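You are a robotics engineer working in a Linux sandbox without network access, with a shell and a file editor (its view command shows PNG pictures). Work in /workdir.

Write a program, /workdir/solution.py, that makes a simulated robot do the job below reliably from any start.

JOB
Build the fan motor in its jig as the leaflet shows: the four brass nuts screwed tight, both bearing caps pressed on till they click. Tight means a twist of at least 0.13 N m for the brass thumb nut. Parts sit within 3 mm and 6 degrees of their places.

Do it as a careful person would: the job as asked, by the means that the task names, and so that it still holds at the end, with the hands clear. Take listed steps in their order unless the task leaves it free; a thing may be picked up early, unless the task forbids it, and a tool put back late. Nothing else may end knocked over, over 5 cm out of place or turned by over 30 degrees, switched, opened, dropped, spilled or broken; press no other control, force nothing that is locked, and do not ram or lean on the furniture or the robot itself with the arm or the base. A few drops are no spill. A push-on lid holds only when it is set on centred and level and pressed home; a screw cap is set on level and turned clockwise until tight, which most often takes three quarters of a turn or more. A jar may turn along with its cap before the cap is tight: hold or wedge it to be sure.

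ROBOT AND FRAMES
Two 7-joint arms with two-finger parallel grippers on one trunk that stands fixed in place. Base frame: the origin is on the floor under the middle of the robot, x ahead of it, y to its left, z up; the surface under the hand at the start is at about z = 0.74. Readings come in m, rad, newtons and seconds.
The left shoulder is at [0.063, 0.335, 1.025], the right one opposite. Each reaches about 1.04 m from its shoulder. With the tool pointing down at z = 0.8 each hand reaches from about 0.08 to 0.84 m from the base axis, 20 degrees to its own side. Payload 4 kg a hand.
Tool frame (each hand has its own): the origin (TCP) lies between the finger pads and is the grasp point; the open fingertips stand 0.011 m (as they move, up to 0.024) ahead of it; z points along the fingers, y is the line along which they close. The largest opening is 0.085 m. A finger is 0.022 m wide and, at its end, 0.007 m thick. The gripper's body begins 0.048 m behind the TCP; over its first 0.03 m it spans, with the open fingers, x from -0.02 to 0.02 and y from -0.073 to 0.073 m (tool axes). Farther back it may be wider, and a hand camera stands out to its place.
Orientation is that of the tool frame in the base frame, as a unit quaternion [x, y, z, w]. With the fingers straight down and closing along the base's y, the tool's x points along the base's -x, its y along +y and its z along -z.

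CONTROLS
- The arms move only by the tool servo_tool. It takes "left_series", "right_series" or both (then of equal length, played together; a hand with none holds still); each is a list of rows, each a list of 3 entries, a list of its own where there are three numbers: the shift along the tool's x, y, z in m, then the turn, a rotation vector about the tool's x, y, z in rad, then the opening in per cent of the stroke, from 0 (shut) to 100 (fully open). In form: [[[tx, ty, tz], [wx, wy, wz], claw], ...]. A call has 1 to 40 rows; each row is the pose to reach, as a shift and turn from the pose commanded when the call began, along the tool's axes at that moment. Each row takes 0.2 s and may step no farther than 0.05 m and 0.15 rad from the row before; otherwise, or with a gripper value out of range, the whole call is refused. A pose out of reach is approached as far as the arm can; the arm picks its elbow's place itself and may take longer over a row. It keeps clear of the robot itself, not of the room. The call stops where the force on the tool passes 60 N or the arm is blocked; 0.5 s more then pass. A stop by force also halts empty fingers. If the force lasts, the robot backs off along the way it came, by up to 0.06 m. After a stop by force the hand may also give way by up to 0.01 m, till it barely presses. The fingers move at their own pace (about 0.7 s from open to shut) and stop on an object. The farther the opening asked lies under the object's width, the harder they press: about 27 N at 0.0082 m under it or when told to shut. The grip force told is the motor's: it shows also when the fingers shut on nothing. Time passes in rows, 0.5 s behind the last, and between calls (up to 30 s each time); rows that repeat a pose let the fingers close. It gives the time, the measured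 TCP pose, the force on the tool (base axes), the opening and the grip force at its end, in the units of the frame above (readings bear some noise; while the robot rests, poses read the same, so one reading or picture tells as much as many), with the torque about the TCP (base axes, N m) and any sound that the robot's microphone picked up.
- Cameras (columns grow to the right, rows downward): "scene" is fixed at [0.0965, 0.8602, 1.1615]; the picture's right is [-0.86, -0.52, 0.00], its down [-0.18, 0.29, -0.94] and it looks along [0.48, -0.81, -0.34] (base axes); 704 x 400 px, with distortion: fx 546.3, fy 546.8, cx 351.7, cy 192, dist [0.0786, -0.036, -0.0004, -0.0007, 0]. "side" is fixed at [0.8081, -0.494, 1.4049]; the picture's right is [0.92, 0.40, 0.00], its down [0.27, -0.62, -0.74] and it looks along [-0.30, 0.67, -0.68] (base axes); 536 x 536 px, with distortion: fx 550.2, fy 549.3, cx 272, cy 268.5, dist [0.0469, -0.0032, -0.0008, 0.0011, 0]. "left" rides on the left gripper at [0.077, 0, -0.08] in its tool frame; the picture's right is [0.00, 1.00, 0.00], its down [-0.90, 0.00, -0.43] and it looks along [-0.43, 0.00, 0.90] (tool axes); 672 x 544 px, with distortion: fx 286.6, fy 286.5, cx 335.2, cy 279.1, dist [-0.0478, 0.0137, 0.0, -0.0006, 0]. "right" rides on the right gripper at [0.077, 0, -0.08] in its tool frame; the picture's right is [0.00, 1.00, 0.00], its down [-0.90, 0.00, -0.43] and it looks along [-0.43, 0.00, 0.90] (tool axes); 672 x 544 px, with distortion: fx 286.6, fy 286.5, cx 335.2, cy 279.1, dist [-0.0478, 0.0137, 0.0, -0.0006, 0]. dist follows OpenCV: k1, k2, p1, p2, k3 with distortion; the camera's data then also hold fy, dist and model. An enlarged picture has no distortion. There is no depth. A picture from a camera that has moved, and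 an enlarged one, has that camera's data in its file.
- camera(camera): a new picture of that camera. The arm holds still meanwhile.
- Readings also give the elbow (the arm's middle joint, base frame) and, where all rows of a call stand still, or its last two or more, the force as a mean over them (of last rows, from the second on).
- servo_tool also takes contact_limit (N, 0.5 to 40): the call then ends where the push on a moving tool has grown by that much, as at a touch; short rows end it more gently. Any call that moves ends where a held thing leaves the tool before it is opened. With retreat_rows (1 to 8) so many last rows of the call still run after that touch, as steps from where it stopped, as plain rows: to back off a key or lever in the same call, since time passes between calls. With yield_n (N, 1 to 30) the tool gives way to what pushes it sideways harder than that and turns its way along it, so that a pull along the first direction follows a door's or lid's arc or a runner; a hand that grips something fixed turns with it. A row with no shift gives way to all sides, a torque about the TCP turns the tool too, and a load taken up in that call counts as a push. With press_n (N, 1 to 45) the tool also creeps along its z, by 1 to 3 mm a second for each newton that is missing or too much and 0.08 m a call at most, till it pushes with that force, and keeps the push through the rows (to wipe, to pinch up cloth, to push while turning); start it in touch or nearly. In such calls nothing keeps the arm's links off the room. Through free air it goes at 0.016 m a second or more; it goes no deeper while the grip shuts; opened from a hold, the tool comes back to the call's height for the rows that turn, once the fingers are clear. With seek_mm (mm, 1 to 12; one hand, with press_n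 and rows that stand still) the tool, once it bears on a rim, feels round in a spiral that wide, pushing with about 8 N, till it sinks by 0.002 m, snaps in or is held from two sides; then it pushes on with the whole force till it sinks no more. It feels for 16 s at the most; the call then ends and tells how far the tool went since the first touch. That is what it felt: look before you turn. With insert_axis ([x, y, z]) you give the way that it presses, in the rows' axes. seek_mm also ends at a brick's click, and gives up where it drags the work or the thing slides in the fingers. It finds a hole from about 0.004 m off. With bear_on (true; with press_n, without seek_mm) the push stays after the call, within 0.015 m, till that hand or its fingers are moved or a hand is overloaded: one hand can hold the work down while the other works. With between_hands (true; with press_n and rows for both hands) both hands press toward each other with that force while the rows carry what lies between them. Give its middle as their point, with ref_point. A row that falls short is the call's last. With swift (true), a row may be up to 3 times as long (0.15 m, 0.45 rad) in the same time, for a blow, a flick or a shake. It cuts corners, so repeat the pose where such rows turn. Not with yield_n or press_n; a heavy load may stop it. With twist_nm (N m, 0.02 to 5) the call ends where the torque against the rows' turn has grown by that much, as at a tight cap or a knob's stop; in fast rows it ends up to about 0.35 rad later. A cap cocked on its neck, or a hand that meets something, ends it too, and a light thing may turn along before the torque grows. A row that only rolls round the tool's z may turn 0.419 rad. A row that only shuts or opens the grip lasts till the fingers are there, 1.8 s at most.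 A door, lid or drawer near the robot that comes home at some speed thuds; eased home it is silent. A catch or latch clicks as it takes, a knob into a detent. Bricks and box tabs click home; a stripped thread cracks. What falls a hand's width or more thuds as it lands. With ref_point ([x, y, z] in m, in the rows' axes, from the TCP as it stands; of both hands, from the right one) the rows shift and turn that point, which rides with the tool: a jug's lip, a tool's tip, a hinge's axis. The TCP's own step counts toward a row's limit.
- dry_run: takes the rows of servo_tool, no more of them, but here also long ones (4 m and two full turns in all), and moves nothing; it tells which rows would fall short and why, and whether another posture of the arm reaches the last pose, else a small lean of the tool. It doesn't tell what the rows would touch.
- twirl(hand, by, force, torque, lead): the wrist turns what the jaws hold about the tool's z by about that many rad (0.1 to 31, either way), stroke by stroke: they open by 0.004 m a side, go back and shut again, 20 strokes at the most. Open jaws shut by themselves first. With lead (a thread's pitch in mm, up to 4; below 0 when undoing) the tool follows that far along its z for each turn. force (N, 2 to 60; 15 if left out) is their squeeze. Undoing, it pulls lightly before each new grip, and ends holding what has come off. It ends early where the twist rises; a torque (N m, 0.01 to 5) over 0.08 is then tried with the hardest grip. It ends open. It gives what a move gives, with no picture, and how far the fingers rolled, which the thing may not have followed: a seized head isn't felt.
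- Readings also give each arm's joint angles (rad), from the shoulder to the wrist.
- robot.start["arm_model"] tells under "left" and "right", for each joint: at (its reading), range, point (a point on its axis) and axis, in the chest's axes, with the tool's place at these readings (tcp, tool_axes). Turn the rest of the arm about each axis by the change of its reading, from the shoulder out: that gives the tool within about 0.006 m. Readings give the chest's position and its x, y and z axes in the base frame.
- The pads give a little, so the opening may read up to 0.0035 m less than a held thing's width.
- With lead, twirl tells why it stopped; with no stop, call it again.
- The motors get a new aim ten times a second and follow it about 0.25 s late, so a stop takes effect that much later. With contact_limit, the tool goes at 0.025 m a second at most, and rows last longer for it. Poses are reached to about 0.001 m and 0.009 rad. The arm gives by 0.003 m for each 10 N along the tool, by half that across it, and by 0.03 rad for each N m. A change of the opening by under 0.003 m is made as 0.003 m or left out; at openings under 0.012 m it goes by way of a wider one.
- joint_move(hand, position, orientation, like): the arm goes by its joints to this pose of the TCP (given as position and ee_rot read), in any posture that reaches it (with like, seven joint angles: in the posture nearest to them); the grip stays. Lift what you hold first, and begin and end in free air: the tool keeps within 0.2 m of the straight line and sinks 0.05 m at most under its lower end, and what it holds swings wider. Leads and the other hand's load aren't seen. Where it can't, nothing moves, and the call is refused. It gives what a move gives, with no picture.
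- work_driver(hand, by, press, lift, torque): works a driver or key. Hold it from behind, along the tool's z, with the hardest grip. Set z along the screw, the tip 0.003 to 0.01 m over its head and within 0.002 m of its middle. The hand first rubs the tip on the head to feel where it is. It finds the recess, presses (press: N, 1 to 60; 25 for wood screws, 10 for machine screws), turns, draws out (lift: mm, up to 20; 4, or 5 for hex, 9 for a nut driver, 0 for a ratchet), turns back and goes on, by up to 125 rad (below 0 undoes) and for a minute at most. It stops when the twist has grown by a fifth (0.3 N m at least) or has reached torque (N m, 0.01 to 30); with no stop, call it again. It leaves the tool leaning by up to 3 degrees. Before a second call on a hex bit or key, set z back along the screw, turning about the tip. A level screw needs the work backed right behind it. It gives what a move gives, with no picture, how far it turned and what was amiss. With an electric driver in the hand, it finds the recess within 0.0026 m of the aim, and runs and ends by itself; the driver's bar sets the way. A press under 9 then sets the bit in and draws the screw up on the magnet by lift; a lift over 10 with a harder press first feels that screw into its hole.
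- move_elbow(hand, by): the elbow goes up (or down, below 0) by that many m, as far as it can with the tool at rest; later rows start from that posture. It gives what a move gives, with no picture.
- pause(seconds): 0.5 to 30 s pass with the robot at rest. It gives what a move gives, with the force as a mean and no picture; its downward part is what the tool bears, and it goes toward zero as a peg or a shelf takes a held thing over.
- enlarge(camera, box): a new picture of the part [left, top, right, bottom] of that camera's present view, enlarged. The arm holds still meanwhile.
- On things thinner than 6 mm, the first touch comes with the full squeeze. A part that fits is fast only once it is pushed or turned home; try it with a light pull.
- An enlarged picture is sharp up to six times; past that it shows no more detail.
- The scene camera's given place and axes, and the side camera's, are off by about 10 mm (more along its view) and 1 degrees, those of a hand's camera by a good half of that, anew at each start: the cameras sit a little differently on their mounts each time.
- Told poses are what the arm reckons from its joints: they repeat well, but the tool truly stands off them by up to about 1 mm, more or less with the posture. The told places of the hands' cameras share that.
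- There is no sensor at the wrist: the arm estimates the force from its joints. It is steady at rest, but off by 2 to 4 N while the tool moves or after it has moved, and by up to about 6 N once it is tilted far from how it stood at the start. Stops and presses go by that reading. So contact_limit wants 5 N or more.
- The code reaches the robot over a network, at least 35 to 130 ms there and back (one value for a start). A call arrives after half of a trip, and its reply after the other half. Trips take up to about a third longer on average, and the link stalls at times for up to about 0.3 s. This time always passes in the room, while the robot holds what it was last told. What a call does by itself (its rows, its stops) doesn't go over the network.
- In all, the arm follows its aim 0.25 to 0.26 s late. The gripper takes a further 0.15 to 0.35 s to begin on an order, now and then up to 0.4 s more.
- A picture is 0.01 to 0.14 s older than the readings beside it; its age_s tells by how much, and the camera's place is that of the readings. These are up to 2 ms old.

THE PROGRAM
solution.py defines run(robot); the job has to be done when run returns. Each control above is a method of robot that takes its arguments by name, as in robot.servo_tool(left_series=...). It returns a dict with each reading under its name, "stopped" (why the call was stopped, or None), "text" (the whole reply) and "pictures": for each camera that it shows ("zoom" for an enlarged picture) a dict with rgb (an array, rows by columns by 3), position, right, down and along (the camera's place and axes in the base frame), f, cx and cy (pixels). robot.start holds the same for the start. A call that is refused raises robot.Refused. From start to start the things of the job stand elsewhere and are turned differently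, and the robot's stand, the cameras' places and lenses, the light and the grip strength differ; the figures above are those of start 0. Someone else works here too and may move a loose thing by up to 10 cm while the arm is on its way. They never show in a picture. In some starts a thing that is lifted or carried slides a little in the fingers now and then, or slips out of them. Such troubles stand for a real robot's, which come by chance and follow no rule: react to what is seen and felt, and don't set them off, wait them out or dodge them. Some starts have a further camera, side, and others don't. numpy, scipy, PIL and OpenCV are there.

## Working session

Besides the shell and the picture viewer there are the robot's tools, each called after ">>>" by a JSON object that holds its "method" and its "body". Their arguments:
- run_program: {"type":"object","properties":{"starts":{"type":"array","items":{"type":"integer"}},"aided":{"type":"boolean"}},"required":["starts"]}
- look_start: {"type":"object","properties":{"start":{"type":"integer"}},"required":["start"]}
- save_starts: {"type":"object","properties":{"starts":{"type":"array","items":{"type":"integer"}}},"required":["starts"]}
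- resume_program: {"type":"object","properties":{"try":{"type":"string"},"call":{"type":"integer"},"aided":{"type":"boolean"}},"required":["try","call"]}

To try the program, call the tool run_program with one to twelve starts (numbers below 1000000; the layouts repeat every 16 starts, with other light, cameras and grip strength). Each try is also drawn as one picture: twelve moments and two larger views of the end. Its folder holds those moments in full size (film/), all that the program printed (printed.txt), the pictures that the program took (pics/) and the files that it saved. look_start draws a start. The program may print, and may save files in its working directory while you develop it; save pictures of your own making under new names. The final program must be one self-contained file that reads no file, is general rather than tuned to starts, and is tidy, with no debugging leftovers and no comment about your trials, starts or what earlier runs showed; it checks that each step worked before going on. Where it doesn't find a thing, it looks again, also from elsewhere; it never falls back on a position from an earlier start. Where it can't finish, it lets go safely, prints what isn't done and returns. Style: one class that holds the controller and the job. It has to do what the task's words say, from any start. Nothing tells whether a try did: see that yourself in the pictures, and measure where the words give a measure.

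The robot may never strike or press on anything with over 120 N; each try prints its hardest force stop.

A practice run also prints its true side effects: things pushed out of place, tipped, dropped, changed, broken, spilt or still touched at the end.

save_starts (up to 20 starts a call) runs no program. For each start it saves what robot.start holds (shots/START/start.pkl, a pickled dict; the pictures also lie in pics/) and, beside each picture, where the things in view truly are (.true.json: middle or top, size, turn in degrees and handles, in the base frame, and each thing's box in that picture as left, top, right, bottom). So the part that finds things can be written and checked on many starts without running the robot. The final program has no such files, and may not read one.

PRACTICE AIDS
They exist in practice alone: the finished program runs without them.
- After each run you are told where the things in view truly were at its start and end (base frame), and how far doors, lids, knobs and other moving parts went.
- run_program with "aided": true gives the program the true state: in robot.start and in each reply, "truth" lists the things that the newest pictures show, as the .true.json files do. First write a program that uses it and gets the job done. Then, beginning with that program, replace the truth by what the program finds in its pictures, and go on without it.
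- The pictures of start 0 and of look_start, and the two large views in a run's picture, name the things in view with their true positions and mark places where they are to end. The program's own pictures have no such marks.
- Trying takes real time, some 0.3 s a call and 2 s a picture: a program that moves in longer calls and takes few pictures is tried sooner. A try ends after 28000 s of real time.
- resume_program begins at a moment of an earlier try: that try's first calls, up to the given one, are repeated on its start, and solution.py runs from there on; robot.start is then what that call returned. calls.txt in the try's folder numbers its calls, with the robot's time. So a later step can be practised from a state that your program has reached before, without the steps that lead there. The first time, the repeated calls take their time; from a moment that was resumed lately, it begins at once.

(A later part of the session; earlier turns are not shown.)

View /workdir/dev/a.png

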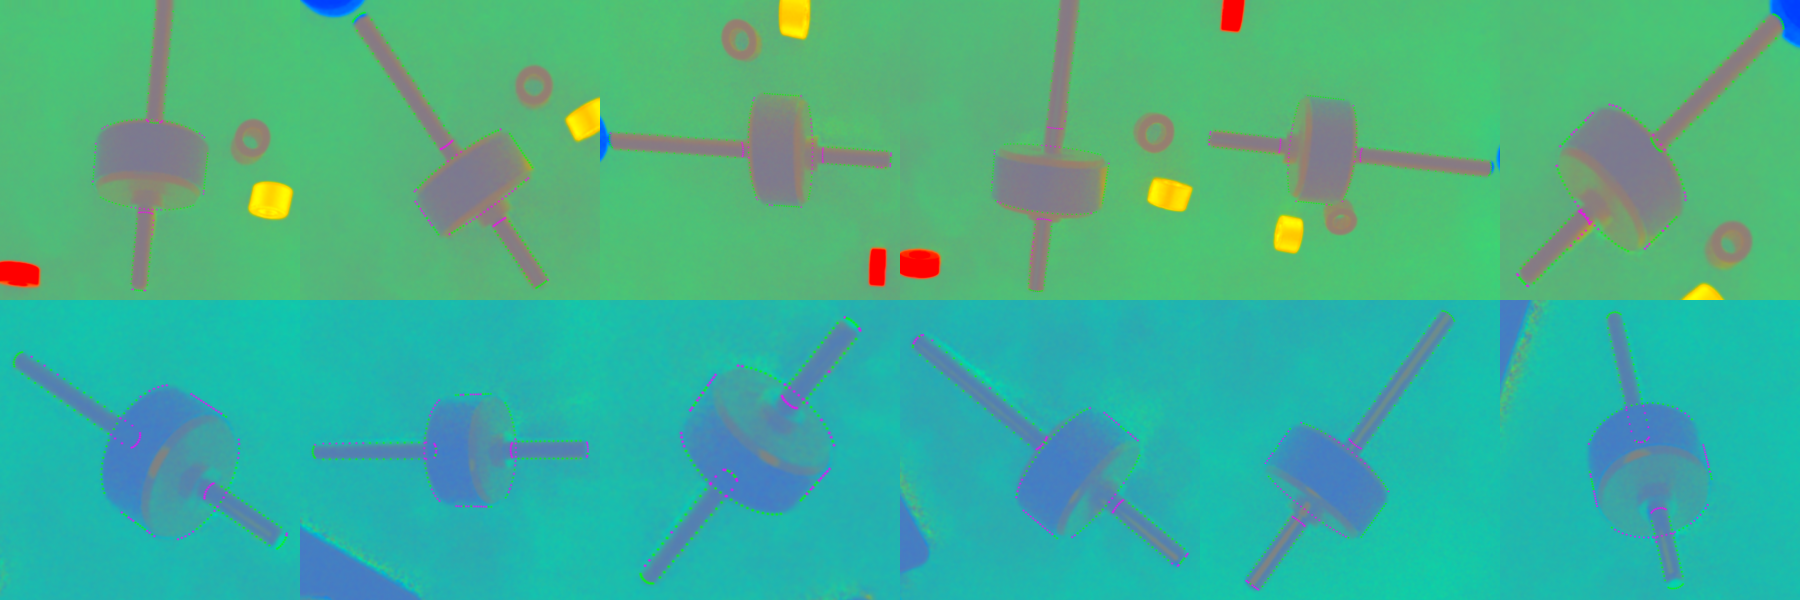

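```bash
cd /workdir; wc -l src/*.py; cat src/00_head.py src/10_motion.py
```

```text
  222 src/00_head.py
  154 src/10_motion.py
  230 src/20_vision.py
  174 src/30_setup.py
  102 src/40_find.py
  130 src/50_plan.py
  177 src/60_handle.py
  153 src/65_fallen.py
  161 src/70_fit.py
  139 src/80_job.py
    4 src/90_run.py
 1646 total
"""Builds the fan motor in its jig, step by step as the leaflet shows.

The hand cameras are calibrated on the jig. Every part is then located by fitting an edge
model to enlarged pictures: on the bench, in the fingers, and once more in its place.
Lengths are in millimetres and poses are 4 x 4 matrices in the base frame. A part's own
frame has its origin in the middle of its foot, with z along its axis.
"""
from contextlib import suppress
from itertools import product
from types import SimpleNamespace as Record

import cv2
import numpy as np
from numpy.linalg import inv, norm
from scipy import ndimage
from scipy.optimize import least_squares
from scipy.spatial import cKDTree
from scipy.spatial.transform import Rotation

HANDS = {"left": 1, "right": -1}
UP = np.array([0.0, 0.0, 1.0])
QUARTER = np.pi / 2
CORNERS = np.array([[1, 1], [-1, -1], [-1, 1], [1, -1]])


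def ring(bore, radius, top, bevel=0.4, floors=(0.3, 0.3)):
    return [(bore, floors[0]), (bore, top - 0.5), (bore + 0.4, top), (radius - bevel, top),
            (radius, top - bevel - 0.1), (radius, floors[1])]


# Each shape as seen from above: its (radius, height) corners from the axis outward.
PROFILES = {
    "fingers": [(0, 0)],
    "jig": [(7, 0), (7, 16)],
    "studded bell": [(5, 0), (5, 4), *ring(8.2, 15.9, 13, floors=(4, 4)), (32.8, 4), (32.8, 30)],
    "front bell": [(5, 20), (5, 24), *ring(8.2, 15.9, 33, floors=(24, 24))],
    "stator": [(22.45, 10), (22.45, 26)],
    "rotor": [(0, 118), (2.7, 118), (4, 116.7), (4, 56), (19.55, 56), (19.55, 54), (21.85, 54),
              (21.85, 38)],
    "shaft": [(0, 10), (2.7, 10), (4, 8.7), (4, 0)],
    "bearing": ring(4.25, 8, 17, 1.0, (0.3, 1)),
    "felt ring": ring(8.25, 12.9, 8),
    "blue cap": ring(4.93, 15.5, 10, floors=(8.2, 0.3)),
    "black cap": ring(4.93, 15.5, 10, floors=(8.2, 0.3)),
    "spacer": ring(4.22, 7, 10),
    "thrust ring": ring(4.22, 9, 7),
    "slinger": ring(4.22, 8, 9),
    "nut": [(2.8, 0), (2.8, 10), (9, 10), (9, 0)],
}
SQUARE = ("studded bell", "stator", "front bell")
ANGULAR = SQUARE + ("jig", "fingers")
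HALF_SIDE = 38.0
STUDS = 29.0 * CORNERS
JIG_HALF = np.array([62.5, 67.5])
JIG_SCREWS = np.c_[CORNERS * [51.0, 56.0], np.full(4, 16.7)]

# The ends of the edges that the camera sees on a fully open finger, in the tool's frame.
FINGER_EDGES = [((11, 49.5, -24), (11, 49.5, 7)), ((11, 44.35, -24), (11, 44.35, 7)),
                ((-11, 42.85, -24), (-11, 42.85, 5)), ((-7, 42.85, 11.35), (7, 42.85, 11.35)),
                *[((11, 44.7, z), (11, 48.7, z)) for z in (8, -26.4)] * 3]

# How each part shows from above: the height and radii of its plainest circles, and the
# ranges of hue, saturation and brightness (against the mat's) between them.
ANY_HUE = (-180, 180)
LOOKS = {
    "studded bell": (30, (32.8,), ANY_HUE, (0, 0.3), (0.7, 9)),
    "front bell": (24, (22.5, 27.5), ANY_HUE, (0, 0.3), (0.7, 9)),
    "stator": (31, (23, 32), (5, 35), (0.5, 1), (0.4, 9)),
    "rotor": (55, (19.55, 21.85), ANY_HUE, (0, 0.3), (0.7, 9)),
    "bearing": (16.5, (4.4, 7.9), (15, 65), (0.2, 1), (0.5, 9)),
    "felt ring": (8, (8.4, 12.8), (30, 130), (0, 0.4), (1.0, 9)),
    "blue cap": (10, (5.1, 15.4), (-165, -110), (0.2, 1), (0.5, 9)),
    "black cap": (10, (5.1, 15.4), ANY_HUE, (0, 0.3), (0, 1.15)),
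    "spacer": (10, (4.4, 6.9), ANY_HUE, (0, 0.3), (1.0, 9)),
    "thrust ring": (7, (4.4, 8.9), (-20, 14), (0.3, 1), (0.6, 9)),
    "slinger": (9, (4.4, 7.9), (42, 65), (0.3, 1), (0.9, 9)),
    "nut": (10, (2.8, 9.0), (32, 70), (0.1, 1), (0.6, 9)),
}
LARGE = SQUARE + ("rotor",)
FASTENED = ("nut", "blue cap", "black cap")
MAT_TINT = np.array([0.76, 1.0, 0.85])

# How each part is taken: its width between the pads and the fingertips' height over its foot.
GRIPS = {
    "studded bell": (76, 14), "stator": (76, 10), "front bell": (76, 5), "rotor": (8, 80),
    "bearing": (16, 10), "felt ring": (25.8, 1.5), "blue cap": (31, 2.5), "black cap": (31, 2.5),
    "spacer": (14, 2), "thrust ring": (18, 1.5), "slinger": (16, 1.5), "nut": (18, 2.5),
}

# The leaflet's steps: the part, its place in the jig, and the height of its foot where it
# first meets the motor.
STEPS = [Record(kind=kind, place=np.array(place, float), entry=entry) for kind, place, entry in [
    ("studded bell", (0, 0, 16), 27),
    ("bearing", (0, 0, 20), 29),
    ("felt ring", (0, 0, 29), 37),
    ("blue cap", (0, 0, 29), 37),
    ("stator", (0, 0, 36), 86),
    ("rotor", (0, 0, 8), 39),
    ("spacer", (0, 0, 64), 126),
    ("thrust ring", (0, 0, 74), 126),
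    ("front bell", (0, 0, 62), 106),
    *[("nut", (*stud, 86), 96) for stud in STUDS],
    ("bearing", (0, 0, 86), 126),
    ("felt ring", (0, 0, 95), 126),
    ("black cap", (0, 0, 95), 118),
    ("slinger", (0, 0, 105), 126)]]
ROTOR_DRUMS = [(21.85, 38, 54), (4, 0.5, 29), (4, 64, 117.5)]    # radius, foot and top
SHAFT_END = 116     # where the last 10 mm of the fitted rotor's shaft begin

PITCH, NUT_TURNS = 0.8, 6.3
STROKE = 2.5        # how far the wrist rolls to either side while it runs a nut down
TORQUES = (0.2, 0.2, 0.17, 0.17, 0.15, 0.15, 0.15)    # N m; weak fingers slip at the higher ones
TOUCH = 7           # N; the least push that the arm feels for certain
GAP = 3.5           # between an open finger and the part
LYING = 0.8         # the tilt from which a part counts as lying on its side
AWKWARD = 10        # the cost of a grip from which a better way is sought
ATTEMPTS = 7

BENCH = 740.0       # the bench top, roughly; it is measured at the jig
UPPER_ARM, FOREARM = 420.8, 314.5
WRIST = 309.5       # from the TCP back to the wrist's centre
REACH = 724.0       # from the shoulder to the wrist, with the elbow still a little bent
TWIST = 2.45        # how far the hand may be turned from the arm's own direction


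def frame(position=(0, 0, 0), turn=(0, 0, 0)):
    pose = np.eye(4)
    pose[:3, :3] = Rotation.from_rotvec(turn).as_matrix()
    pose[:3, 3] = position
    return pose


def upright(position, yaw=0.0):
    return frame(position, yaw * UP)


def tool_frame(position, heading, lean=0.0):
    """Fingers down, the camera toward `heading`, the fingers leaning that way by `lean`."""
    return upright(position, heading) @ frame(turn=(0, -lean, 0)) @ np.diag([1.0, -1, -1, 1])


def shifted(pose, shift):
    return frame(shift) @ pose


def at_height(pose, z):
    return shifted(pose, (z - pose[2, 3]) * UP)


def apply(pose, points):
    return np.asarray(points, float) @ pose[:3, :3].T + pose[:3, 3]


def yaw_of(pose):
    return np.arctan2(pose[1, 0], pose[0, 0])


def tilt_of(pose):
    return np.arccos(np.clip(pose[2, 2], -1, 1))


def wrap(angle, period=2 * np.pi):
    return (angle + period / 2) % period - period / 2


def unit(vectors):
    return vectors / (norm(vectors, axis=-1, keepdims=True) + 1e-12)


def sample(image, pixels):
    """The image's values at sub-pixel places, zero outside it."""
    flat = pixels.reshape(-1, pixels.shape[-2], 2).astype(np.float32)
    values = cv2.remap(image, flat, None, cv2.INTER_LINEAR)
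    return values.reshape(pixels.shape[:-1] + image.shape[2:])


def arc(radius, z, centre=(0, 0), start=0.0, span=2 * np.pi):
    """Edge samples along a level arc: rows of position and direction."""
    count = int(np.clip(radius * 6, 24, 72) * span / (2 * np.pi)) + 1
    a = start + (np.arange(count) + 0.5) * span / count
    return np.c_[centre[0] + radius * np.cos(a), centre[1] + radius * np.sin(a), z + 0 * a,
                 -np.sin(a), np.cos(a), 0 * a]


def line(start, end, step=2.5):
    start, end = np.array(start, float), np.array(end, float)
    count = int(norm(end - start) / step) + 1
    share = (np.arange(count)[:, None] + 0.5) / count
    return np.c_[start + share * (end - start), np.tile(unit(end - start), (count, 1))]


def repeated(edges, times):
    """The edges, repeated evenly round the z axis."""
    edges = np.vstack(edges).reshape(-1, 3)
    return [apply(frame(turn=2 * np.pi * k / times * UP), edges).reshape(-1, 6)
            for k in range(times)]


class FanMotorBuilder:
    def __init__(self, robot):
        self.robot = robot
        self.reading = start = robot.start
        chest = np.eye(4)
        chest[:3, :3] = np.array(start["chest axes"]).T
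        chest[:3, 3] = 1e3 * np.array(start["chest position"])
        self.arms = {}
        for hand in HANDS:
            model = start["arm_model"][hand]
            tool, lens = self.tool(hand), start["pictures"][hand]
            self.arms[hand] = Record(
                shoulder=apply(chest, 1e3 * np.r_[model["point"][0][:2], model["point"][1][2]]),
                roll_sense=np.sign(model["axis"][6][2]), lens=lens,
                mount=inv(tool) @ self.camera_pose(lens), correction=np.eye(4),
                bias=np.zeros(3), aim=tool, opening=85.0, jig=None, mat=None)
        self.bench, self.jig = BENCH, None
        self.scenery = self.mat = np.zeros((0, 3))
        self.loose, self.done = [], 0
        self.stack, self.sway = np.eye(4), np.zeros(3)
        self.hand, self.held = "left", None
        self.last_kind, self.last_seen = STEPS[0].kind, np.array([500, 0, BENCH])
        self.offered, self.sounds = None, ""

    # ------------------------------------------------------------------ motion

    def command(self, control, **arguments):
        self.reading = getattr(self.robot, control)(**arguments)
        self.sounds += str(self.reading.get("heard") or "")
        return self.reading

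    def tool(self, hand):
        return frame(1e3 * np.array(self.reading[f"{hand}_position"]),
                     Rotation.from_quat(self.reading[f"{hand}_ee_rot"]).as_rotvec())

    def width(self, hand):
        return 1e3 * self.reading[f"{hand}_grip_width"]

    def squeeze(self, hand):
        return self.reading[f"{hand}_grasp_force"]

    def joints(self, hand):
        return self.reading[f"{hand}_joint angles"]

    def bearing_from_shoulder(self, hand, point):
        offset = point[:2] - self.arms[hand].shoulder[:2]
        return np.arctan2(offset[1], offset[0])

    def twist(self, hand, pose):
        return wrap(yaw_of(pose) - self.bearing_from_shoulder(hand, pose[:3, 3]))

    def stretch(self, hand, pose):
        return norm(apply(pose, (0, 0, -WRIST)) - self.arms[hand].shoulder)

    def bend(self, hand, pose):
        """How far the wrist is bent down, with the elbow on top; near zero it would flip over."""
        wrist = apply(pose, (0, 0, -WRIST)) - self.arms[hand].shoulder
        cosine = (wrist @ wrist + FOREARM ** 2 - UPPER_ARM ** 2) / (2 * FOREARM * norm(wrist))
        forearm = np.arcsin(unit(wrist)[2]) - np.arccos(np.clip(cosine, -1, 1))
        return forearm + QUARTER - np.arctan2(pose[:3, 2] @ unit(wrist * [1, 1, 0]), -pose[2, 2])

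    def reaches(self, hand, pose):
        return (275 < self.stretch(hand, pose) < REACH and abs(self.twist(hand, pose)) < TWIST
                and 0.2 < self.bend(hand, pose) < 1.95)

    def swing(self, hand, start, goal):
        """The turn about the vertical from start to goal that stays in the wrist's range."""
        rolled = self.arms[hand].roll_sense * self.joints(hand)[6]
        now = rolled + wrap(self.twist(hand, start) - rolled)
        return (self.twist(hand, goal) - now + self.bearing_from_shoulder(hand, goal[:3, 3])
                - self.bearing_from_shoulder(hand, start[:3, 3]))

    @staticmethod
    def blend(start, goal, share, swing=0.0):
        rest = Rotation.from_matrix((inv(start) @ frame(turn=-swing * UP) @ goal)[:3, :3])
        pose = frame(turn=share * swing * UP) @ start @ frame(turn=share * rest.as_rotvec())
        pose[:3, 3] = start[:3, 3] + share * (goal[:3, 3] - start[:3, 3])
        return pose

    def pace(self, path, step):
        """Poses one row apart along a path of poses, easing in and out."""
        cost = [max(norm(b[:3, 3] - a[:3, 3]) / step,
                    Rotation.from_matrix(a[:3, :3].T @ b[:3, :3]).magnitude() / 0.145, 1e-6)
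                for a, b in zip(path, path[1:])]
        along = np.r_[0, np.cumsum(cost)]
        shares = [1.0] * int(np.ceil(along[-1]))
        if step > 15 and along[-1] > 0.4:
            shares = [0.5] + shares[1:] + [0.5, 0.15]
        marks = np.interp(np.cumsum(shares) / sum(shares) * along[-1], along, range(len(path)))
        legs = np.minimum(marks.astype(int), len(path) - 2)
        return [self.blend(path[i], path[i + 1], mark - i) for i, mark in zip(legs, marks)]

    def play(self, tracks, **options):
        """Sends each hand through its list of poses, one row a pose."""
        length = max(map(len, tracks.values()))
        size = int(np.ceil(length / np.ceil(length / 36)))
        for first in range(0, length, size):
            series = {}
            for hand, poses in tracks.items():
                arm = self.arms[hand]
                origin, previous, rows = inv(arm.aim), np.array([0, 0, 0, 1.0]), []
                for index in range(first, min(first + size, length)):
                    arm.aim = poses[min(index, len(poses) - 1)]
                    step = origin @ arm.aim
                    q = Rotation.from_matrix(step[:3, :3]).as_quat()
                    previous = q = q if q @ previous >= 0 else -q
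                    turn = unit(q[:3]) * 2 * np.arctan2(norm(q[:3]), q[3])
                    rows.append([(step[:3, 3] / 1e3).tolist(), turn.tolist(),
                                 min(100.0, arm.opening / 0.85)])
                series[f"{hand}_series"] = rows
            self.command("servo_tool", **series, **options)
            for hand in tracks:
                self.follow(hand)
            self.check_grip()
            if self.reading["stopped"]:
                break
        return self.reading

    def check_grip(self):
        hand, held = self.hand, self.held
        left = "left the tool" in (self.reading["stopped"] or "") and self.squeeze(hand) < 0.4
        if held and (left or self.width(hand) < held.width - 3):
            self.held, self.last_seen = None, (self.last_seen + self.tool(hand)[:3, 3]) / 2
            raise RuntimeError(f"the {held.kind} slipped out of the fingers")

    def follow(self, hand):
        """Keeps track of the commanded pose, round which the measured one wanders a little."""
        arm, tool, stop = self.arms[hand], self.tool(hand), self.reading["stopped"]
        gap = inv(arm.aim) @ tool
        shift, turn = gap[:3, 3], Rotation.from_matrix(gap[:3, :3]).as_rotvec()
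        if stop and "row's line" in stop and norm((tool - arm.aim)[:2, 3]) < 3 and norm(turn) < 0.03:
            arm.aim = shifted(arm.aim, (tool - arm.aim)[2, 3] * UP)
        elif stop:
            arm.aim = tool
        else:
            arm.aim = arm.aim @ frame(np.where(abs(shift) > 1.5, 1, 0.3) * shift,
                                      np.where(abs(turn) > 0.02, 1, 0.2) * turn)

    def move(self, hand, *path, step=40.0, hold=0, **options):
        poses = self.pace([self.arms[hand].aim, *path], step)
        return self.play({hand: poses + poses[-1:] * hold}, **options)

    def sweep(self, hand, goal):
        """Close poses on the straight way from where the hand is to the goal."""
        start = self.arms[hand].aim
        swing = self.swing(hand, start, goal)
        count = int(max(norm(goal[:2, 3] - start[:2, 3]) / 8, abs(swing) / 0.08)) + 2
        return [self.blend(start, goal, share, swing) for share in np.linspace(0, 1, count)]

    def set_grip(self, hand, opening):
        self.arms[hand].opening = opening = min(opening, 85.0)
        self.command("servo_tool", **{f"{hand}_series": [[[0, 0, 0], [0, 0, 0], opening / 0.85]]})


    def pinch(self, hand, width):
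        """Closes so lightly on a soft part that it stays round."""
        opening = width - 1.8
        for _ in range(6):
            self.set_grip(hand, opening)
            if not self.reading["stopped"]:
                self.play({hand: [self.arms[hand].aim]})
            if not self.reading["stopped"]:
                if 0.7 < self.squeeze(hand) < 3:
                    return
                opening += 0.3 * np.sign(self.squeeze(hand) - 1.5)
            self.set_grip(hand, width + 2 * GAP)
        raise RuntimeError("the fingers get no hold on the felt ring")

    def straighten(self, hand):
        """Swings an arm round that reaches back over its shoulder, where it has little range."""
        arm, angles = self.arms[hand], self.joints(hand)
        if max(abs(angles[0]), abs(angles[2])) > 1.75:
            near = arm.shoulder + (320, 0, 30)
            self.move(hand, tool_frame(near, yaw_of(arm.aim)))
            self.command("joint_move", hand=hand, position=(near / 1e3).tolist(),
                         orientation=[1, 0, 0, 0], like=[0, 0.1, 0, 1.8, 0, 1.2, 0])
            arm.aim = self.tool(hand)
```

```bash
cd /workdir; cat src/20_vision.py src/30_setup.py
```

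```text
    # ------------------------------------------------------------------ pictures

    @staticmethod
    def camera_pose(picture):
        axes = np.array([picture["right"], picture["down"], picture["along"]]).T
        return frame(1e3 * np.array(picture["position"]), Rotation.from_matrix(axes).as_rotvec())

    def enlarge(self, hand, box):
        reply = self.robot.enlarge(camera=hand, box=[int(round(edge)) for edge in box])
        return self.make_view(hand, reply["pictures"]["zoom"])

    def make_view(self, hand, picture):
        arm = self.arms[hand]
        told = shifted(self.camera_pose(picture), -arm.bias)
        rgb = np.asarray(picture["rgb"], np.float32)
        return Record(hand=hand, rgb=rgb, told=told, pose=told @ arm.correction,
                      tool=told @ inv(arm.mount), read=self.tool(hand), width=self.width(hand),
                      f=picture["f"], centre=np.array([picture["cx"], picture["cy"]]),
                      slopes=self.slopes(rgb))

    def shoot(self, hand, points, margin):
        """An enlarged picture that just holds the points, with a margin round them."""
        arm = self.arms[hand]
        size = np.array(arm.lens["rgb"].shape[1::-1], float)
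        local = apply(inv(self.tool(hand) @ arm.mount @ arm.correction), np.atleast_2d(points))
        depth = np.maximum(local[:, 2:], 20)
        rays = np.vstack([local[:, :2] - margin, local[:, :2] + margin]) / np.vstack([depth] * 2)
        bend = 1 + arm.lens["dist"][0] * np.minimum((rays ** 2).sum(1, keepdims=True), 1)
        pixels = np.clip(arm.lens["f"] * rays * bend + [arm.lens["cx"], arm.lens["cy"]], 0, size)
        half = size / 2 * np.clip((np.ptp(pixels, axis=0) / size).max(), 1 / 6, 1)
        middle = np.clip((pixels.min(0) + pixels.max(0)) / 2, half, size - half)
        return self.enlarge(hand, np.r_[middle - half, middle + half])

    @staticmethod
    def project(view, points):
        local = (points - view.pose[:3, 3]) @ view.pose[:3, :3]
        return view.f * local[..., :2] / np.maximum(local[..., 2:], 1) + view.centre

    @staticmethod
    def on_plane(view, pixels, z):
        rays = (np.asarray(pixels, float) - view.centre) / view.f
        rays = np.concatenate([rays, np.ones_like(rays[..., :1])], -1) @ view.pose[:3, :3].T
        return view.pose[:3, 3] + rays * (z - view.pose[2, 3]) / np.minimum(rays[..., 2:], -0.2)

    @staticmethod
    def slopes(rgb):
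        smooth = cv2.GaussianBlur(rgb, (0, 0), 0.7)
        return cv2.Scharr(smooth, -1, 1, 0) / 32, cv2.Scharr(smooth, -1, 0, 1) / 32

    @staticmethod
    def edge_field(slopes):
        """Each pixel's edge direction as a doubled angle, weighted by a saturating contrast."""
        gx, gy = slopes
        xx, yy, xy = (gx * gx).sum(2), (gy * gy).sum(2), (gx * gy).sum(2)
        contrast = np.sqrt(xx + yy) + 1e-3
        return np.dstack([xx - yy, 2 * xy]) / (contrast * (contrast + 8))[..., None]

    # ------------------------------------------------------------------ edge models

    @staticmethod
    def surface(kind, points):
        """The height of a shape's upper surface over points of its own frame."""
        radii, heights = np.array(PROFILES[kind], float).T
        radius = np.hypot(points[..., 0], points[..., 1])
        z = np.interp(radius, radii + 1e-6 * np.arange(len(radii)), heights, left=-np.inf,
                      right=heights[-1] if kind in ANGULAR else -np.inf)
        if kind == "stator":
            z = z + 2 * np.sqrt(np.maximum(25 - (radius - 27.5) ** 2, 0))
        if kind == "jig":
            near, far = np.moveaxis(np.sort(np.abs(points[..., :2])), -1, 0)
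            z = z + 11 * (near < 18) * (abs(far - 45.5) < 5)
        half = JIG_HALF if kind == "jig" else HALF_SIDE
        return np.where((np.abs(points[..., :2]) <= half).all(-1), z, -np.inf)

    @staticmethod
    def outline(kind, eye):
        """All edges of a shape, with the flanks of its cylinders as seen from `eye`."""
        def turned(profile, centre=(0, 0)):
            found = [arc(radius, z, centre) for radius, z in profile if radius > 0]
            offset = eye[:2] - centre
            for (radius, top), (below, foot) in zip(profile, profile[1:]):
                if radius == below and top > foot and norm(offset) > 1.5 * radius:
                    for side in (-1, 1):
                        a = np.arctan2(*offset[::-1]) + side * np.arccos(radius / norm(offset))
                        xy = centre + radius * np.array([np.cos(a), np.sin(a)])
                        found.append(line([*xy, foot], [*xy, top], max(1.5, (top - foot) / 25)))
            return found

        profile = PROFILES[kind]
        edges, top = turned(profile), profile[-1][1]
        if kind == "shaft":
            del edges[2]
        elif kind == "jig":
            x, y = JIG_HALF
            edges += [arc(3.85, screw[2], screw[:2]) for screw in JIG_SCREWS] * 2
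            edges += repeated([line((x, 8 - y, top), (x, y - 8, top), 4),
                               line((8 - x, y, top), (x - 8, y, top), 4)], 2)
            edges += repeated([line((d, -16, 27), (d, 16, 27)) for d in (40.5, 50.5)], 4)
        elif kind in SQUARE:
            edges += repeated([line((HALF_SIDE, -32, top), (HALF_SIDE, 32, top), 2),
                               line((HALF_SIDE, 32, top), (32, HALF_SIDE, top), 2)], 4)
            if kind == "studded bell":
                for stud in STUDS:
                    edges += [arc(1.6, 80, stud)] + turned([(2.4, 70), (2.4, 33)], stud)[2:]
            else:
                edges += [arc(3, top, stud) for stud in STUDS] * 2
            if kind != "stator":
                floor = 4 if kind == "studded bell" else top
                edges += repeated([arc(r, floor, start=-0.17, span=0.34) for r in (22.5, 27.5)], 8)
        return np.vstack(edges)

    def drums(self, kind):
        """A round part as plain cylinders, each with its radius, foot and top."""
        return ROTOR_DRUMS if kind == "rotor" else [(self.radius(kind), 0, self.height(kind))]

    def silhouette(self, kind, eye):
        """The edges that set a lying part off against its background."""
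        facing, edges = np.arctan2(eye[1], eye[0]), []
        for radius, foot, top in self.drums(kind):
            for z, shown in ((foot, eye[2] < foot), (top, eye[2] > top)):
                edges.append(arc(radius, z, start=facing + np.pi * shown - 1.1, span=2.2))
            for a in (facing - QUARTER, facing + QUARTER):
                xy = radius * np.cos(a), radius * np.sin(a)
                edges.append(line((*xy, foot + 1), (*xy, top - 1), (top - foot) / 16))
        return np.vstack(edges)

    def visible_edges(self, view, kind, pose, screens=()):
        """The shape's edges that neither itself, the fingers nor the `screens` hide."""
        if kind == "fingers":
            edges = np.vstack([line(*ends, 1.5) for ends in FINGER_EDGES])
            return np.vstack([edges, edges * [1, -1, 1, 1, -1, 1]])
        eye = view.pose[:3, 3]
        if tilt_of(pose) > LYING:
            edges = self.silhouette(kind, apply(inv(pose), eye))
        else:
            edges, screens = self.outline(kind, apply(inv(pose), eye)), [(kind, pose), *screens]
        points = apply(pose, edges[:, :3])
        pixels = self.project(view, points)
        seen = ((pixels > 3) & (pixels < np.array(view.rgb.shape[1::-1]) - 4)).all(1)
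        rays = points[:, None] + unit(eye - points)[:, None] * np.geomspace(0.3, 110, 30)[:, None]
        for other, place in screens:
            if (kind, other) == ("shaft", "rotor"):
                continue
            local = apply(inv(place), rays)
            seen &= ~((local[..., 2] > 0)
                      & (local[..., 2] < self.surface(other, local) - 0.02)).any(1)
        local, eye = apply(inv(view.tool), points), apply(inv(view.tool), eye)
        for x in (11.5, 0, -11.5):
            share = (eye[0] - x) / np.maximum(eye[0] - local[:, :1], 1e-3)
            _, y, z = (eye + share * (local - eye)).T
            seen &= ~((share[:, 0] < 1) & (z < self.fingertip(view.width) + 0.5)
                      & (abs(abs(y) - view.width / 2 - 8) < 8))
        return edges[seen]

    @staticmethod
    def fingertip(opening):
        """How far the fingertips stand ahead of the TCP; they swing on links."""
        return np.sqrt(57.0 ** 2 - (opening / 2 - 5) ** 2) - 32.6

    def edge_pixels(self, view, pose, edges):
        pixels = self.project(view, apply(pose, edges[:, :3]))
        along = unit(self.project(view, apply(pose, edges[:, :3] + 0.1 * edges[:, 3:])) - pixels)
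        return pixels, np.c_[-along[:, 1], along[:, 0]]

    @staticmethod
    def scale(view, point):
        """Pixels per millimetre at a point."""
        return view.f / max((point - view.pose[:3, 3]) @ view.pose[:3, 2], 20)

    def search(self, view, kind, guesses, span, screens=()):
        """The best match among the guessed poses, each shifted level by up to `span`."""
        scale = self.scale(view, guesses[0][:3, 3])
        step = max(span / 20, 1.2 / scale)
        field = cv2.GaussianBlur(self.edge_field(view.slopes), (0, 0), 0.5 * step * scale)
        ticks = step * np.arange(-int(span / step), int(span / step) + 1)
        shifts = np.stack(np.meshgrid(ticks, ticks, [0.0]), -1).reshape(-1, 1, 3)
        best, found = -np.inf, guesses[0]
        for guess in guesses:
            edges = self.visible_edges(view, kind, guess, screens)
            edges = edges[::len(edges) // 300 + 1]
            if len(edges) < 12:
                continue
            nx, ny = self.edge_pixels(view, guess, edges)[1].T
            met = sample(field, self.project(view, apply(guess, edges[:, :3]) + shifts))
            scores = (met[..., 0] * (nx * nx - ny * ny) + met[..., 1] * 2 * nx * ny).mean(1)
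            if scores.max() > best:
                best, found = scores.max(), shifted(guess, shifts[scores.argmax(), 0])
        return found

    def match(self, view, pixels, normals, reach):
        """For each model edge: the offset to the picture's edge beside it, and a weight."""
        ticks = np.arange(-2 * np.ceil(reach) - 1, 2 * np.ceil(reach) + 2) / 2
        places = pixels[:, None] + ticks[:, None] * normals[:, None]
        gx, gy = (sample(slope, places) for slope in view.slopes)
        nx, ny = normals[:, None, :1], normals[:, None, 1:]
        across, along = norm(gx * nx + gy * ny, axis=2), norm(gx * ny - gy * nx, axis=2)
        across = ndimage.gaussian_filter1d(across, 0.8, axis=1, mode="nearest")
        before, here, after = across[:, :-2], across[:, 1:-1], across[:, 2:]
        peak = (here >= before) & (here > after) & (here > 1.5) & (here > 1.5 * along[:, 1:-1])
        merit = peak * here / (here + 8)
        pick = np.arange(len(pixels)), (merit / (1 + (1.5 * ticks[1:-1] / reach) ** 2)).argmax(1)
        nudge = 0.25 * (after - before)[pick] / np.maximum((2 * here - before - after)[pick], 1e-6)
        return ticks[1:-1][pick[1]] + np.clip(nudge, -0.5, 0.5), merit[pick]

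    def refine(self, view, kind, pose, slack, screens=()):
        """Fits the pose to the edges in the view; gives it with the share of edges found.

        `slack` says how far the pose may be off: in level place, height, tilt and yaw.
        """
        level, height, tilt, yaw = slack
        firmness = (np.array([level, level, height, tilt, tilt, yaw]) + 1e-7) ** -2
        pivot = apply(pose, (0, 0, max(z for _, z in PROFILES[kind]) / 2))
        start, change, support = pose, np.zeros(6), 0.0
        for reach in (5, 3.5, 2.5, 2, 1.5, 1.5):
            edges = self.visible_edges(view, kind, pose, screens)
            if len(edges) < 12:
                return pose, 0.0
            pixels, normals = self.edge_pixels(view, pose, edges)
            offset, weight = self.match(view, pixels, normals, reach)
            support = np.mean((weight > 0) & (abs(offset) < 1.2))
            points = apply(pose, edges[:, :3])
            motions = [*np.eye(3), *(np.cross(axis, points - pivot) for axis in np.eye(3))]
            slope = np.array([((self.project(view, points + 1e-3 * motion) - pixels)
                               * normals).sum(1) * 1e3 for motion in motions])
            weighted = slope * 0.3 * weight / (1 + (2.5 * offset / reach) ** 2)
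            change = change + np.linalg.solve(weighted @ slope.T + np.diag(firmness),
                                              weighted @ offset - firmness * change)
            pose = frame(pivot + change[:3], change[3:]) @ frame(-pivot) @ start
        return pose, support

    # ------------------------------------------------------------------ jig and calibration

    def plan_view(self, view, z, cell):
        """The view redrawn on the level plane at height z, with each cell's place."""
        height, width = view.rgb.shape[:2]
        corners = self.on_plane(view, [[0, 0], [width, 0], [0, height], [width, height]], z)
        low = np.maximum(corners.min(0)[:2], view.pose[:2, 3] - 450)
        high = np.minimum(corners.max(0)[:2], view.pose[:2, 3] + 450)
        x, y = np.meshgrid(*(np.arange(a, b, cell) for a, b in zip(low, high)))
        places = np.dstack([x, y, np.full_like(x, z)])
        blur = max(0.4 * cell * self.scale(view, corners.mean(0)), 0.1)
        return sample(cv2.GaussianBlur(view.rgb, (0, 0), blur), self.project(view, places)), places

    @staticmethod
    def correlate(field, edges, cell):
        """How well level edges match a plan view's edge field, for each place of their origin."""
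        half = int(np.abs(edges[:, :2]).max() / cell) + 2
        columns, rows = np.rint(edges[:, :2] / cell).astype(int).T + half
        tx, ty = edges[:, 3], edges[:, 4]
        score = 0
        for channel, weights in enumerate((ty * ty - tx * tx, -2 * tx * ty)):
            kernel = np.zeros((2 * half + 1, 2 * half + 1), np.float32)
            np.add.at(kernel, (rows, columns), weights / len(edges))
            score = score + cv2.filter2D(field[..., channel], -1, kernel,
                                         borderType=cv2.BORDER_CONSTANT)
        return score

    @staticmethod
    def peaks(score, apart, count):
        cells = np.argwhere((score == ndimage.maximum_filter(score, apart)) & (score > 0))
        return [tuple(cell) for cell in cells[np.argsort(-score[tuple(cells.T)])[:count]]]

    def spot_jig(self, view, bench):
        """The jig's pose in a wide view, with the share of its edges found."""
        rgb, places = self.plan_view(view, bench + 16, 2.0)
        red, green, blue = np.moveaxis(rgb, 2, 0)
        brown = ((red > 1.12 * green) & (green < 1.7 * blue + 10)).astype(np.float32)
        mat = (green > 1.05 * red).astype(np.float32)
        score = (cv2.blur(brown, (55, 55)) - 0.5).clip(0) * cv2.blur(mat, (95, 95))
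        fits = [(None, 0.0)]
        for cell in self.peaks(score, 50, 3):
            guesses = [upright(self.on_plane(view, self.project(view, places[cell]), z + 16)
                               - 16 * UP, yaw)
                       for yaw in np.radians(np.arange(-90, 90, 3)) for z in (bench - 6, bench + 6)]
            pose = self.search(view, "jig", guesses, 30)
            fits.append(self.refine(view, "jig", pose, (10, 15, 0.01, 0.1)))
        return max(fits, key=lambda fit: fit[1])

    def reconcile(self, hand, views):
        """Takes out the small offset between the camera's told places and the tool's readings."""
        arm = self.arms[hand]
        axes = np.vstack([np.c_[view.read[:3, :3], np.eye(3)] for view in views])
        levers = np.concatenate([(view.told - view.read)[:3, 3] for view in views])
        fit = np.linalg.solve(axes.T @ axes + np.diag([0, 0, 0, 0.05, 0.05, 0.05]), axes.T @ levers)
        turns = Rotation.from_matrix([(inv(view.read) @ view.told)[:3, :3] for view in views])
        arm.mount, arm.bias = frame(fit[:3], turns.mean().as_rotvec()), arm.bias + fit[3:]
        for view in views:
            view.told = shifted(view.told, -fit[3:])
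        self.note("mount", hand, fit)  # DEV

    def sight(self, view, kind, guess):
        """Finds the jig or the fingers with a camera whose place is only roughly known."""
        ray = unit(guess[:3, 3] - view.pose[:3, 3])
        guesses = [shifted(guess, depth * ray) @ frame(turn=yaw * UP)
                   for depth in range(-21, 22, 3) for yaw in (-0.025, 0, 0.025)]
        pose = self.search(view, kind, guesses, 28)
        for picture in (self.coarser(view, 0.5), view):
            pose, support = self.refine(picture, kind, pose, (10, 10, 0.03, 0.05))
        self.note("  sight", kind, support)  # DEV
        return pose if support > 0.65 else None

    def calibrate(self, hand, views, fingers):
        """Finds how the hand's camera truly sits, from views of the jig and one of the fingers."""
        self.reconcile(hand, views)
        arm, marks = self.arms[hand], np.vstack([JIG_SCREWS, (0, 0, 16)])
        tool = self.sight(fingers, "fingers", fingers.tool)
        seen = [(view, self.project(view, apply(pose, marks))) for view in views
                if (pose := self.sight(view, "jig", self.jig)) is not None]
        if len(seen) < 4 or tool is None:
            return False

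        def misfit(x):
            correction, jig = frame(x[:3], x[3:6]), upright(x[6:9], x[9])
            gap = arm.mount @ correction @ inv(fingers.pose) @ tool
            errors = [30 * gap[:3, 3], 100 * Rotation.from_matrix(gap[:3, :3]).as_rotvec()]
            for view, pixels in seen:
                view.pose = view.told @ correction
                errors.append(0.5 * (self.project(view, apply(jig, marks)) - pixels).ravel())
            return np.concatenate(errors)

        fit = least_squares(misfit, np.r_[np.zeros(6), self.jig[:3, 3], yaw_of(self.jig)],
                            x_scale="jac")
        arm.correction, arm.jig = frame(fit.x[:3], fit.x[3:6]), upright(fit.x[6:9], fit.x[9])
        self.note("calib", hand, len(seen), fit.x[:3], 1e3 * fit.x[3:6], fit.x[6:9], 1e3 * fit.x[9], fit.fun[3:6] * 2, fit.fun.std())  # DEV
        return fit.fun.std() < 1.5

    def vantage(self, hand, point, heading, lean, height, slant):
        """A pose `height` over the point from which the camera sees it `slant` off the vertical.

        Where that is out of reach, the nearest pose toward the shoulder.
        """
        pose = tool_frame(point + height * UP, heading, lean)
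        eye = (pose @ self.arms[hand].mount)[:3, 3] - point
        wanted = eye[2] * np.tan(slant) * np.array([np.cos(heading), np.sin(heading)])
        pose = self.within_reach(hand, shifted(pose, np.r_[wanted - eye[:2], 0]))
        if lean > -0.3 and (self.bend(hand, pose) < 0.35 or self.stretch(hand, pose) < 300):
            return self.vantage(hand, point, heading, lean - 0.05, height, slant + 0.04)
        return pose

    def within_reach(self, hand, pose):
        inward = unit((self.arms[hand].shoulder - apply(pose, (0, 0, -WRIST))) * [1, 1, 0])
        for _ in range(150):
            if self.stretch(hand, pose) < REACH:
                break
            pose = shifted(pose, 3 * inward)
        return pose

    def rest_pose(self, hand):
        side = HANDS[hand]
        return tool_frame((490, side * 520, self.bench + 280), side * 0.4)

    def move_both(self, goals):
        self.play({hand: self.pace(self.sweep(hand, goal), 45) + [goal]
                   for hand, goal in goals.items()})

    def find_jig(self):
        for x, y in ((560, 200), (680, 200), (440, 200), (560, 350)):
            self.move_both({hand: tool_frame((x, side * y, self.bench + 300), 0, 0.3)
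                            for hand, side in HANDS.items()})
            fits = [self.spot_jig(self.enlarge(hand, (0, 0, 672, 544)), self.bench)
                    for hand in HANDS]
            pose, support = max(fits, key=lambda fit: fit[1])
            if support > 0.7:
                self.jig = upright(pose[:3, 3], yaw_of(pose))
                return
        raise RuntimeError("the jig was not found")

    def circle(self, hand, points, height):
        """Pictures of the points from six directions."""
        middle, views = points.mean(0), []
        outward = self.bearing_from_shoulder(hand, middle)
        for twist, lean, slant in ((0, 0.7, -0.5), (-0.7, 0.3, 0.05), (-1.6, 0, 0.1), (0, 0, 0.3),
                                   (1.6, 0, 0.35), (0.7, 0.35, -0.3)):
            self.travel(hand, self.vantage(hand, middle, outward + twist, lean, height, slant), 85)
            views.append(self.shoot(hand, points, 20))
        return views

    def calibrate_hands(self):
        for hand, other in (("left", "right"), ("right", "left")):
            self.move_both({other: self.rest_pose(other)})
            views = []
            for height in (165, 190):
                views += self.circle(hand, apply(self.jig, JIG_SCREWS), height)
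                fingers = self.shoot(hand, apply(self.tool(hand), [(0, -50, 0), (0, 50, 0)]), 25)
                if self.calibrate(hand, views, fingers):
                    break
            else:
                raise RuntimeError(f"the {hand} camera could not be calibrated")
            self.jig = self.arms[hand].jig
        self.bench = np.mean([arm.jig[2, 3] for arm in self.arms.values()])

    def scan(self, shift=(0, 0)):
        """Enlarged pictures of the bench all round the jig, taken by both hands."""
        views = []
        for ahead in (-130, 130):
            goals = {}
            for hand, side in HANDS.items():
                spot = np.r_[self.jig[:2, 3] + shift + (ahead, side * 200), self.bench]
                goals[hand] = self.vantage(hand, spot, 0, 0.35, 300, 0.1)
            self.move_both(goals)
            views += [self.enlarge(hand, (left, 100, left + 300, 343))
                      for hand in HANDS for left in (60, 312)]
        return views
```

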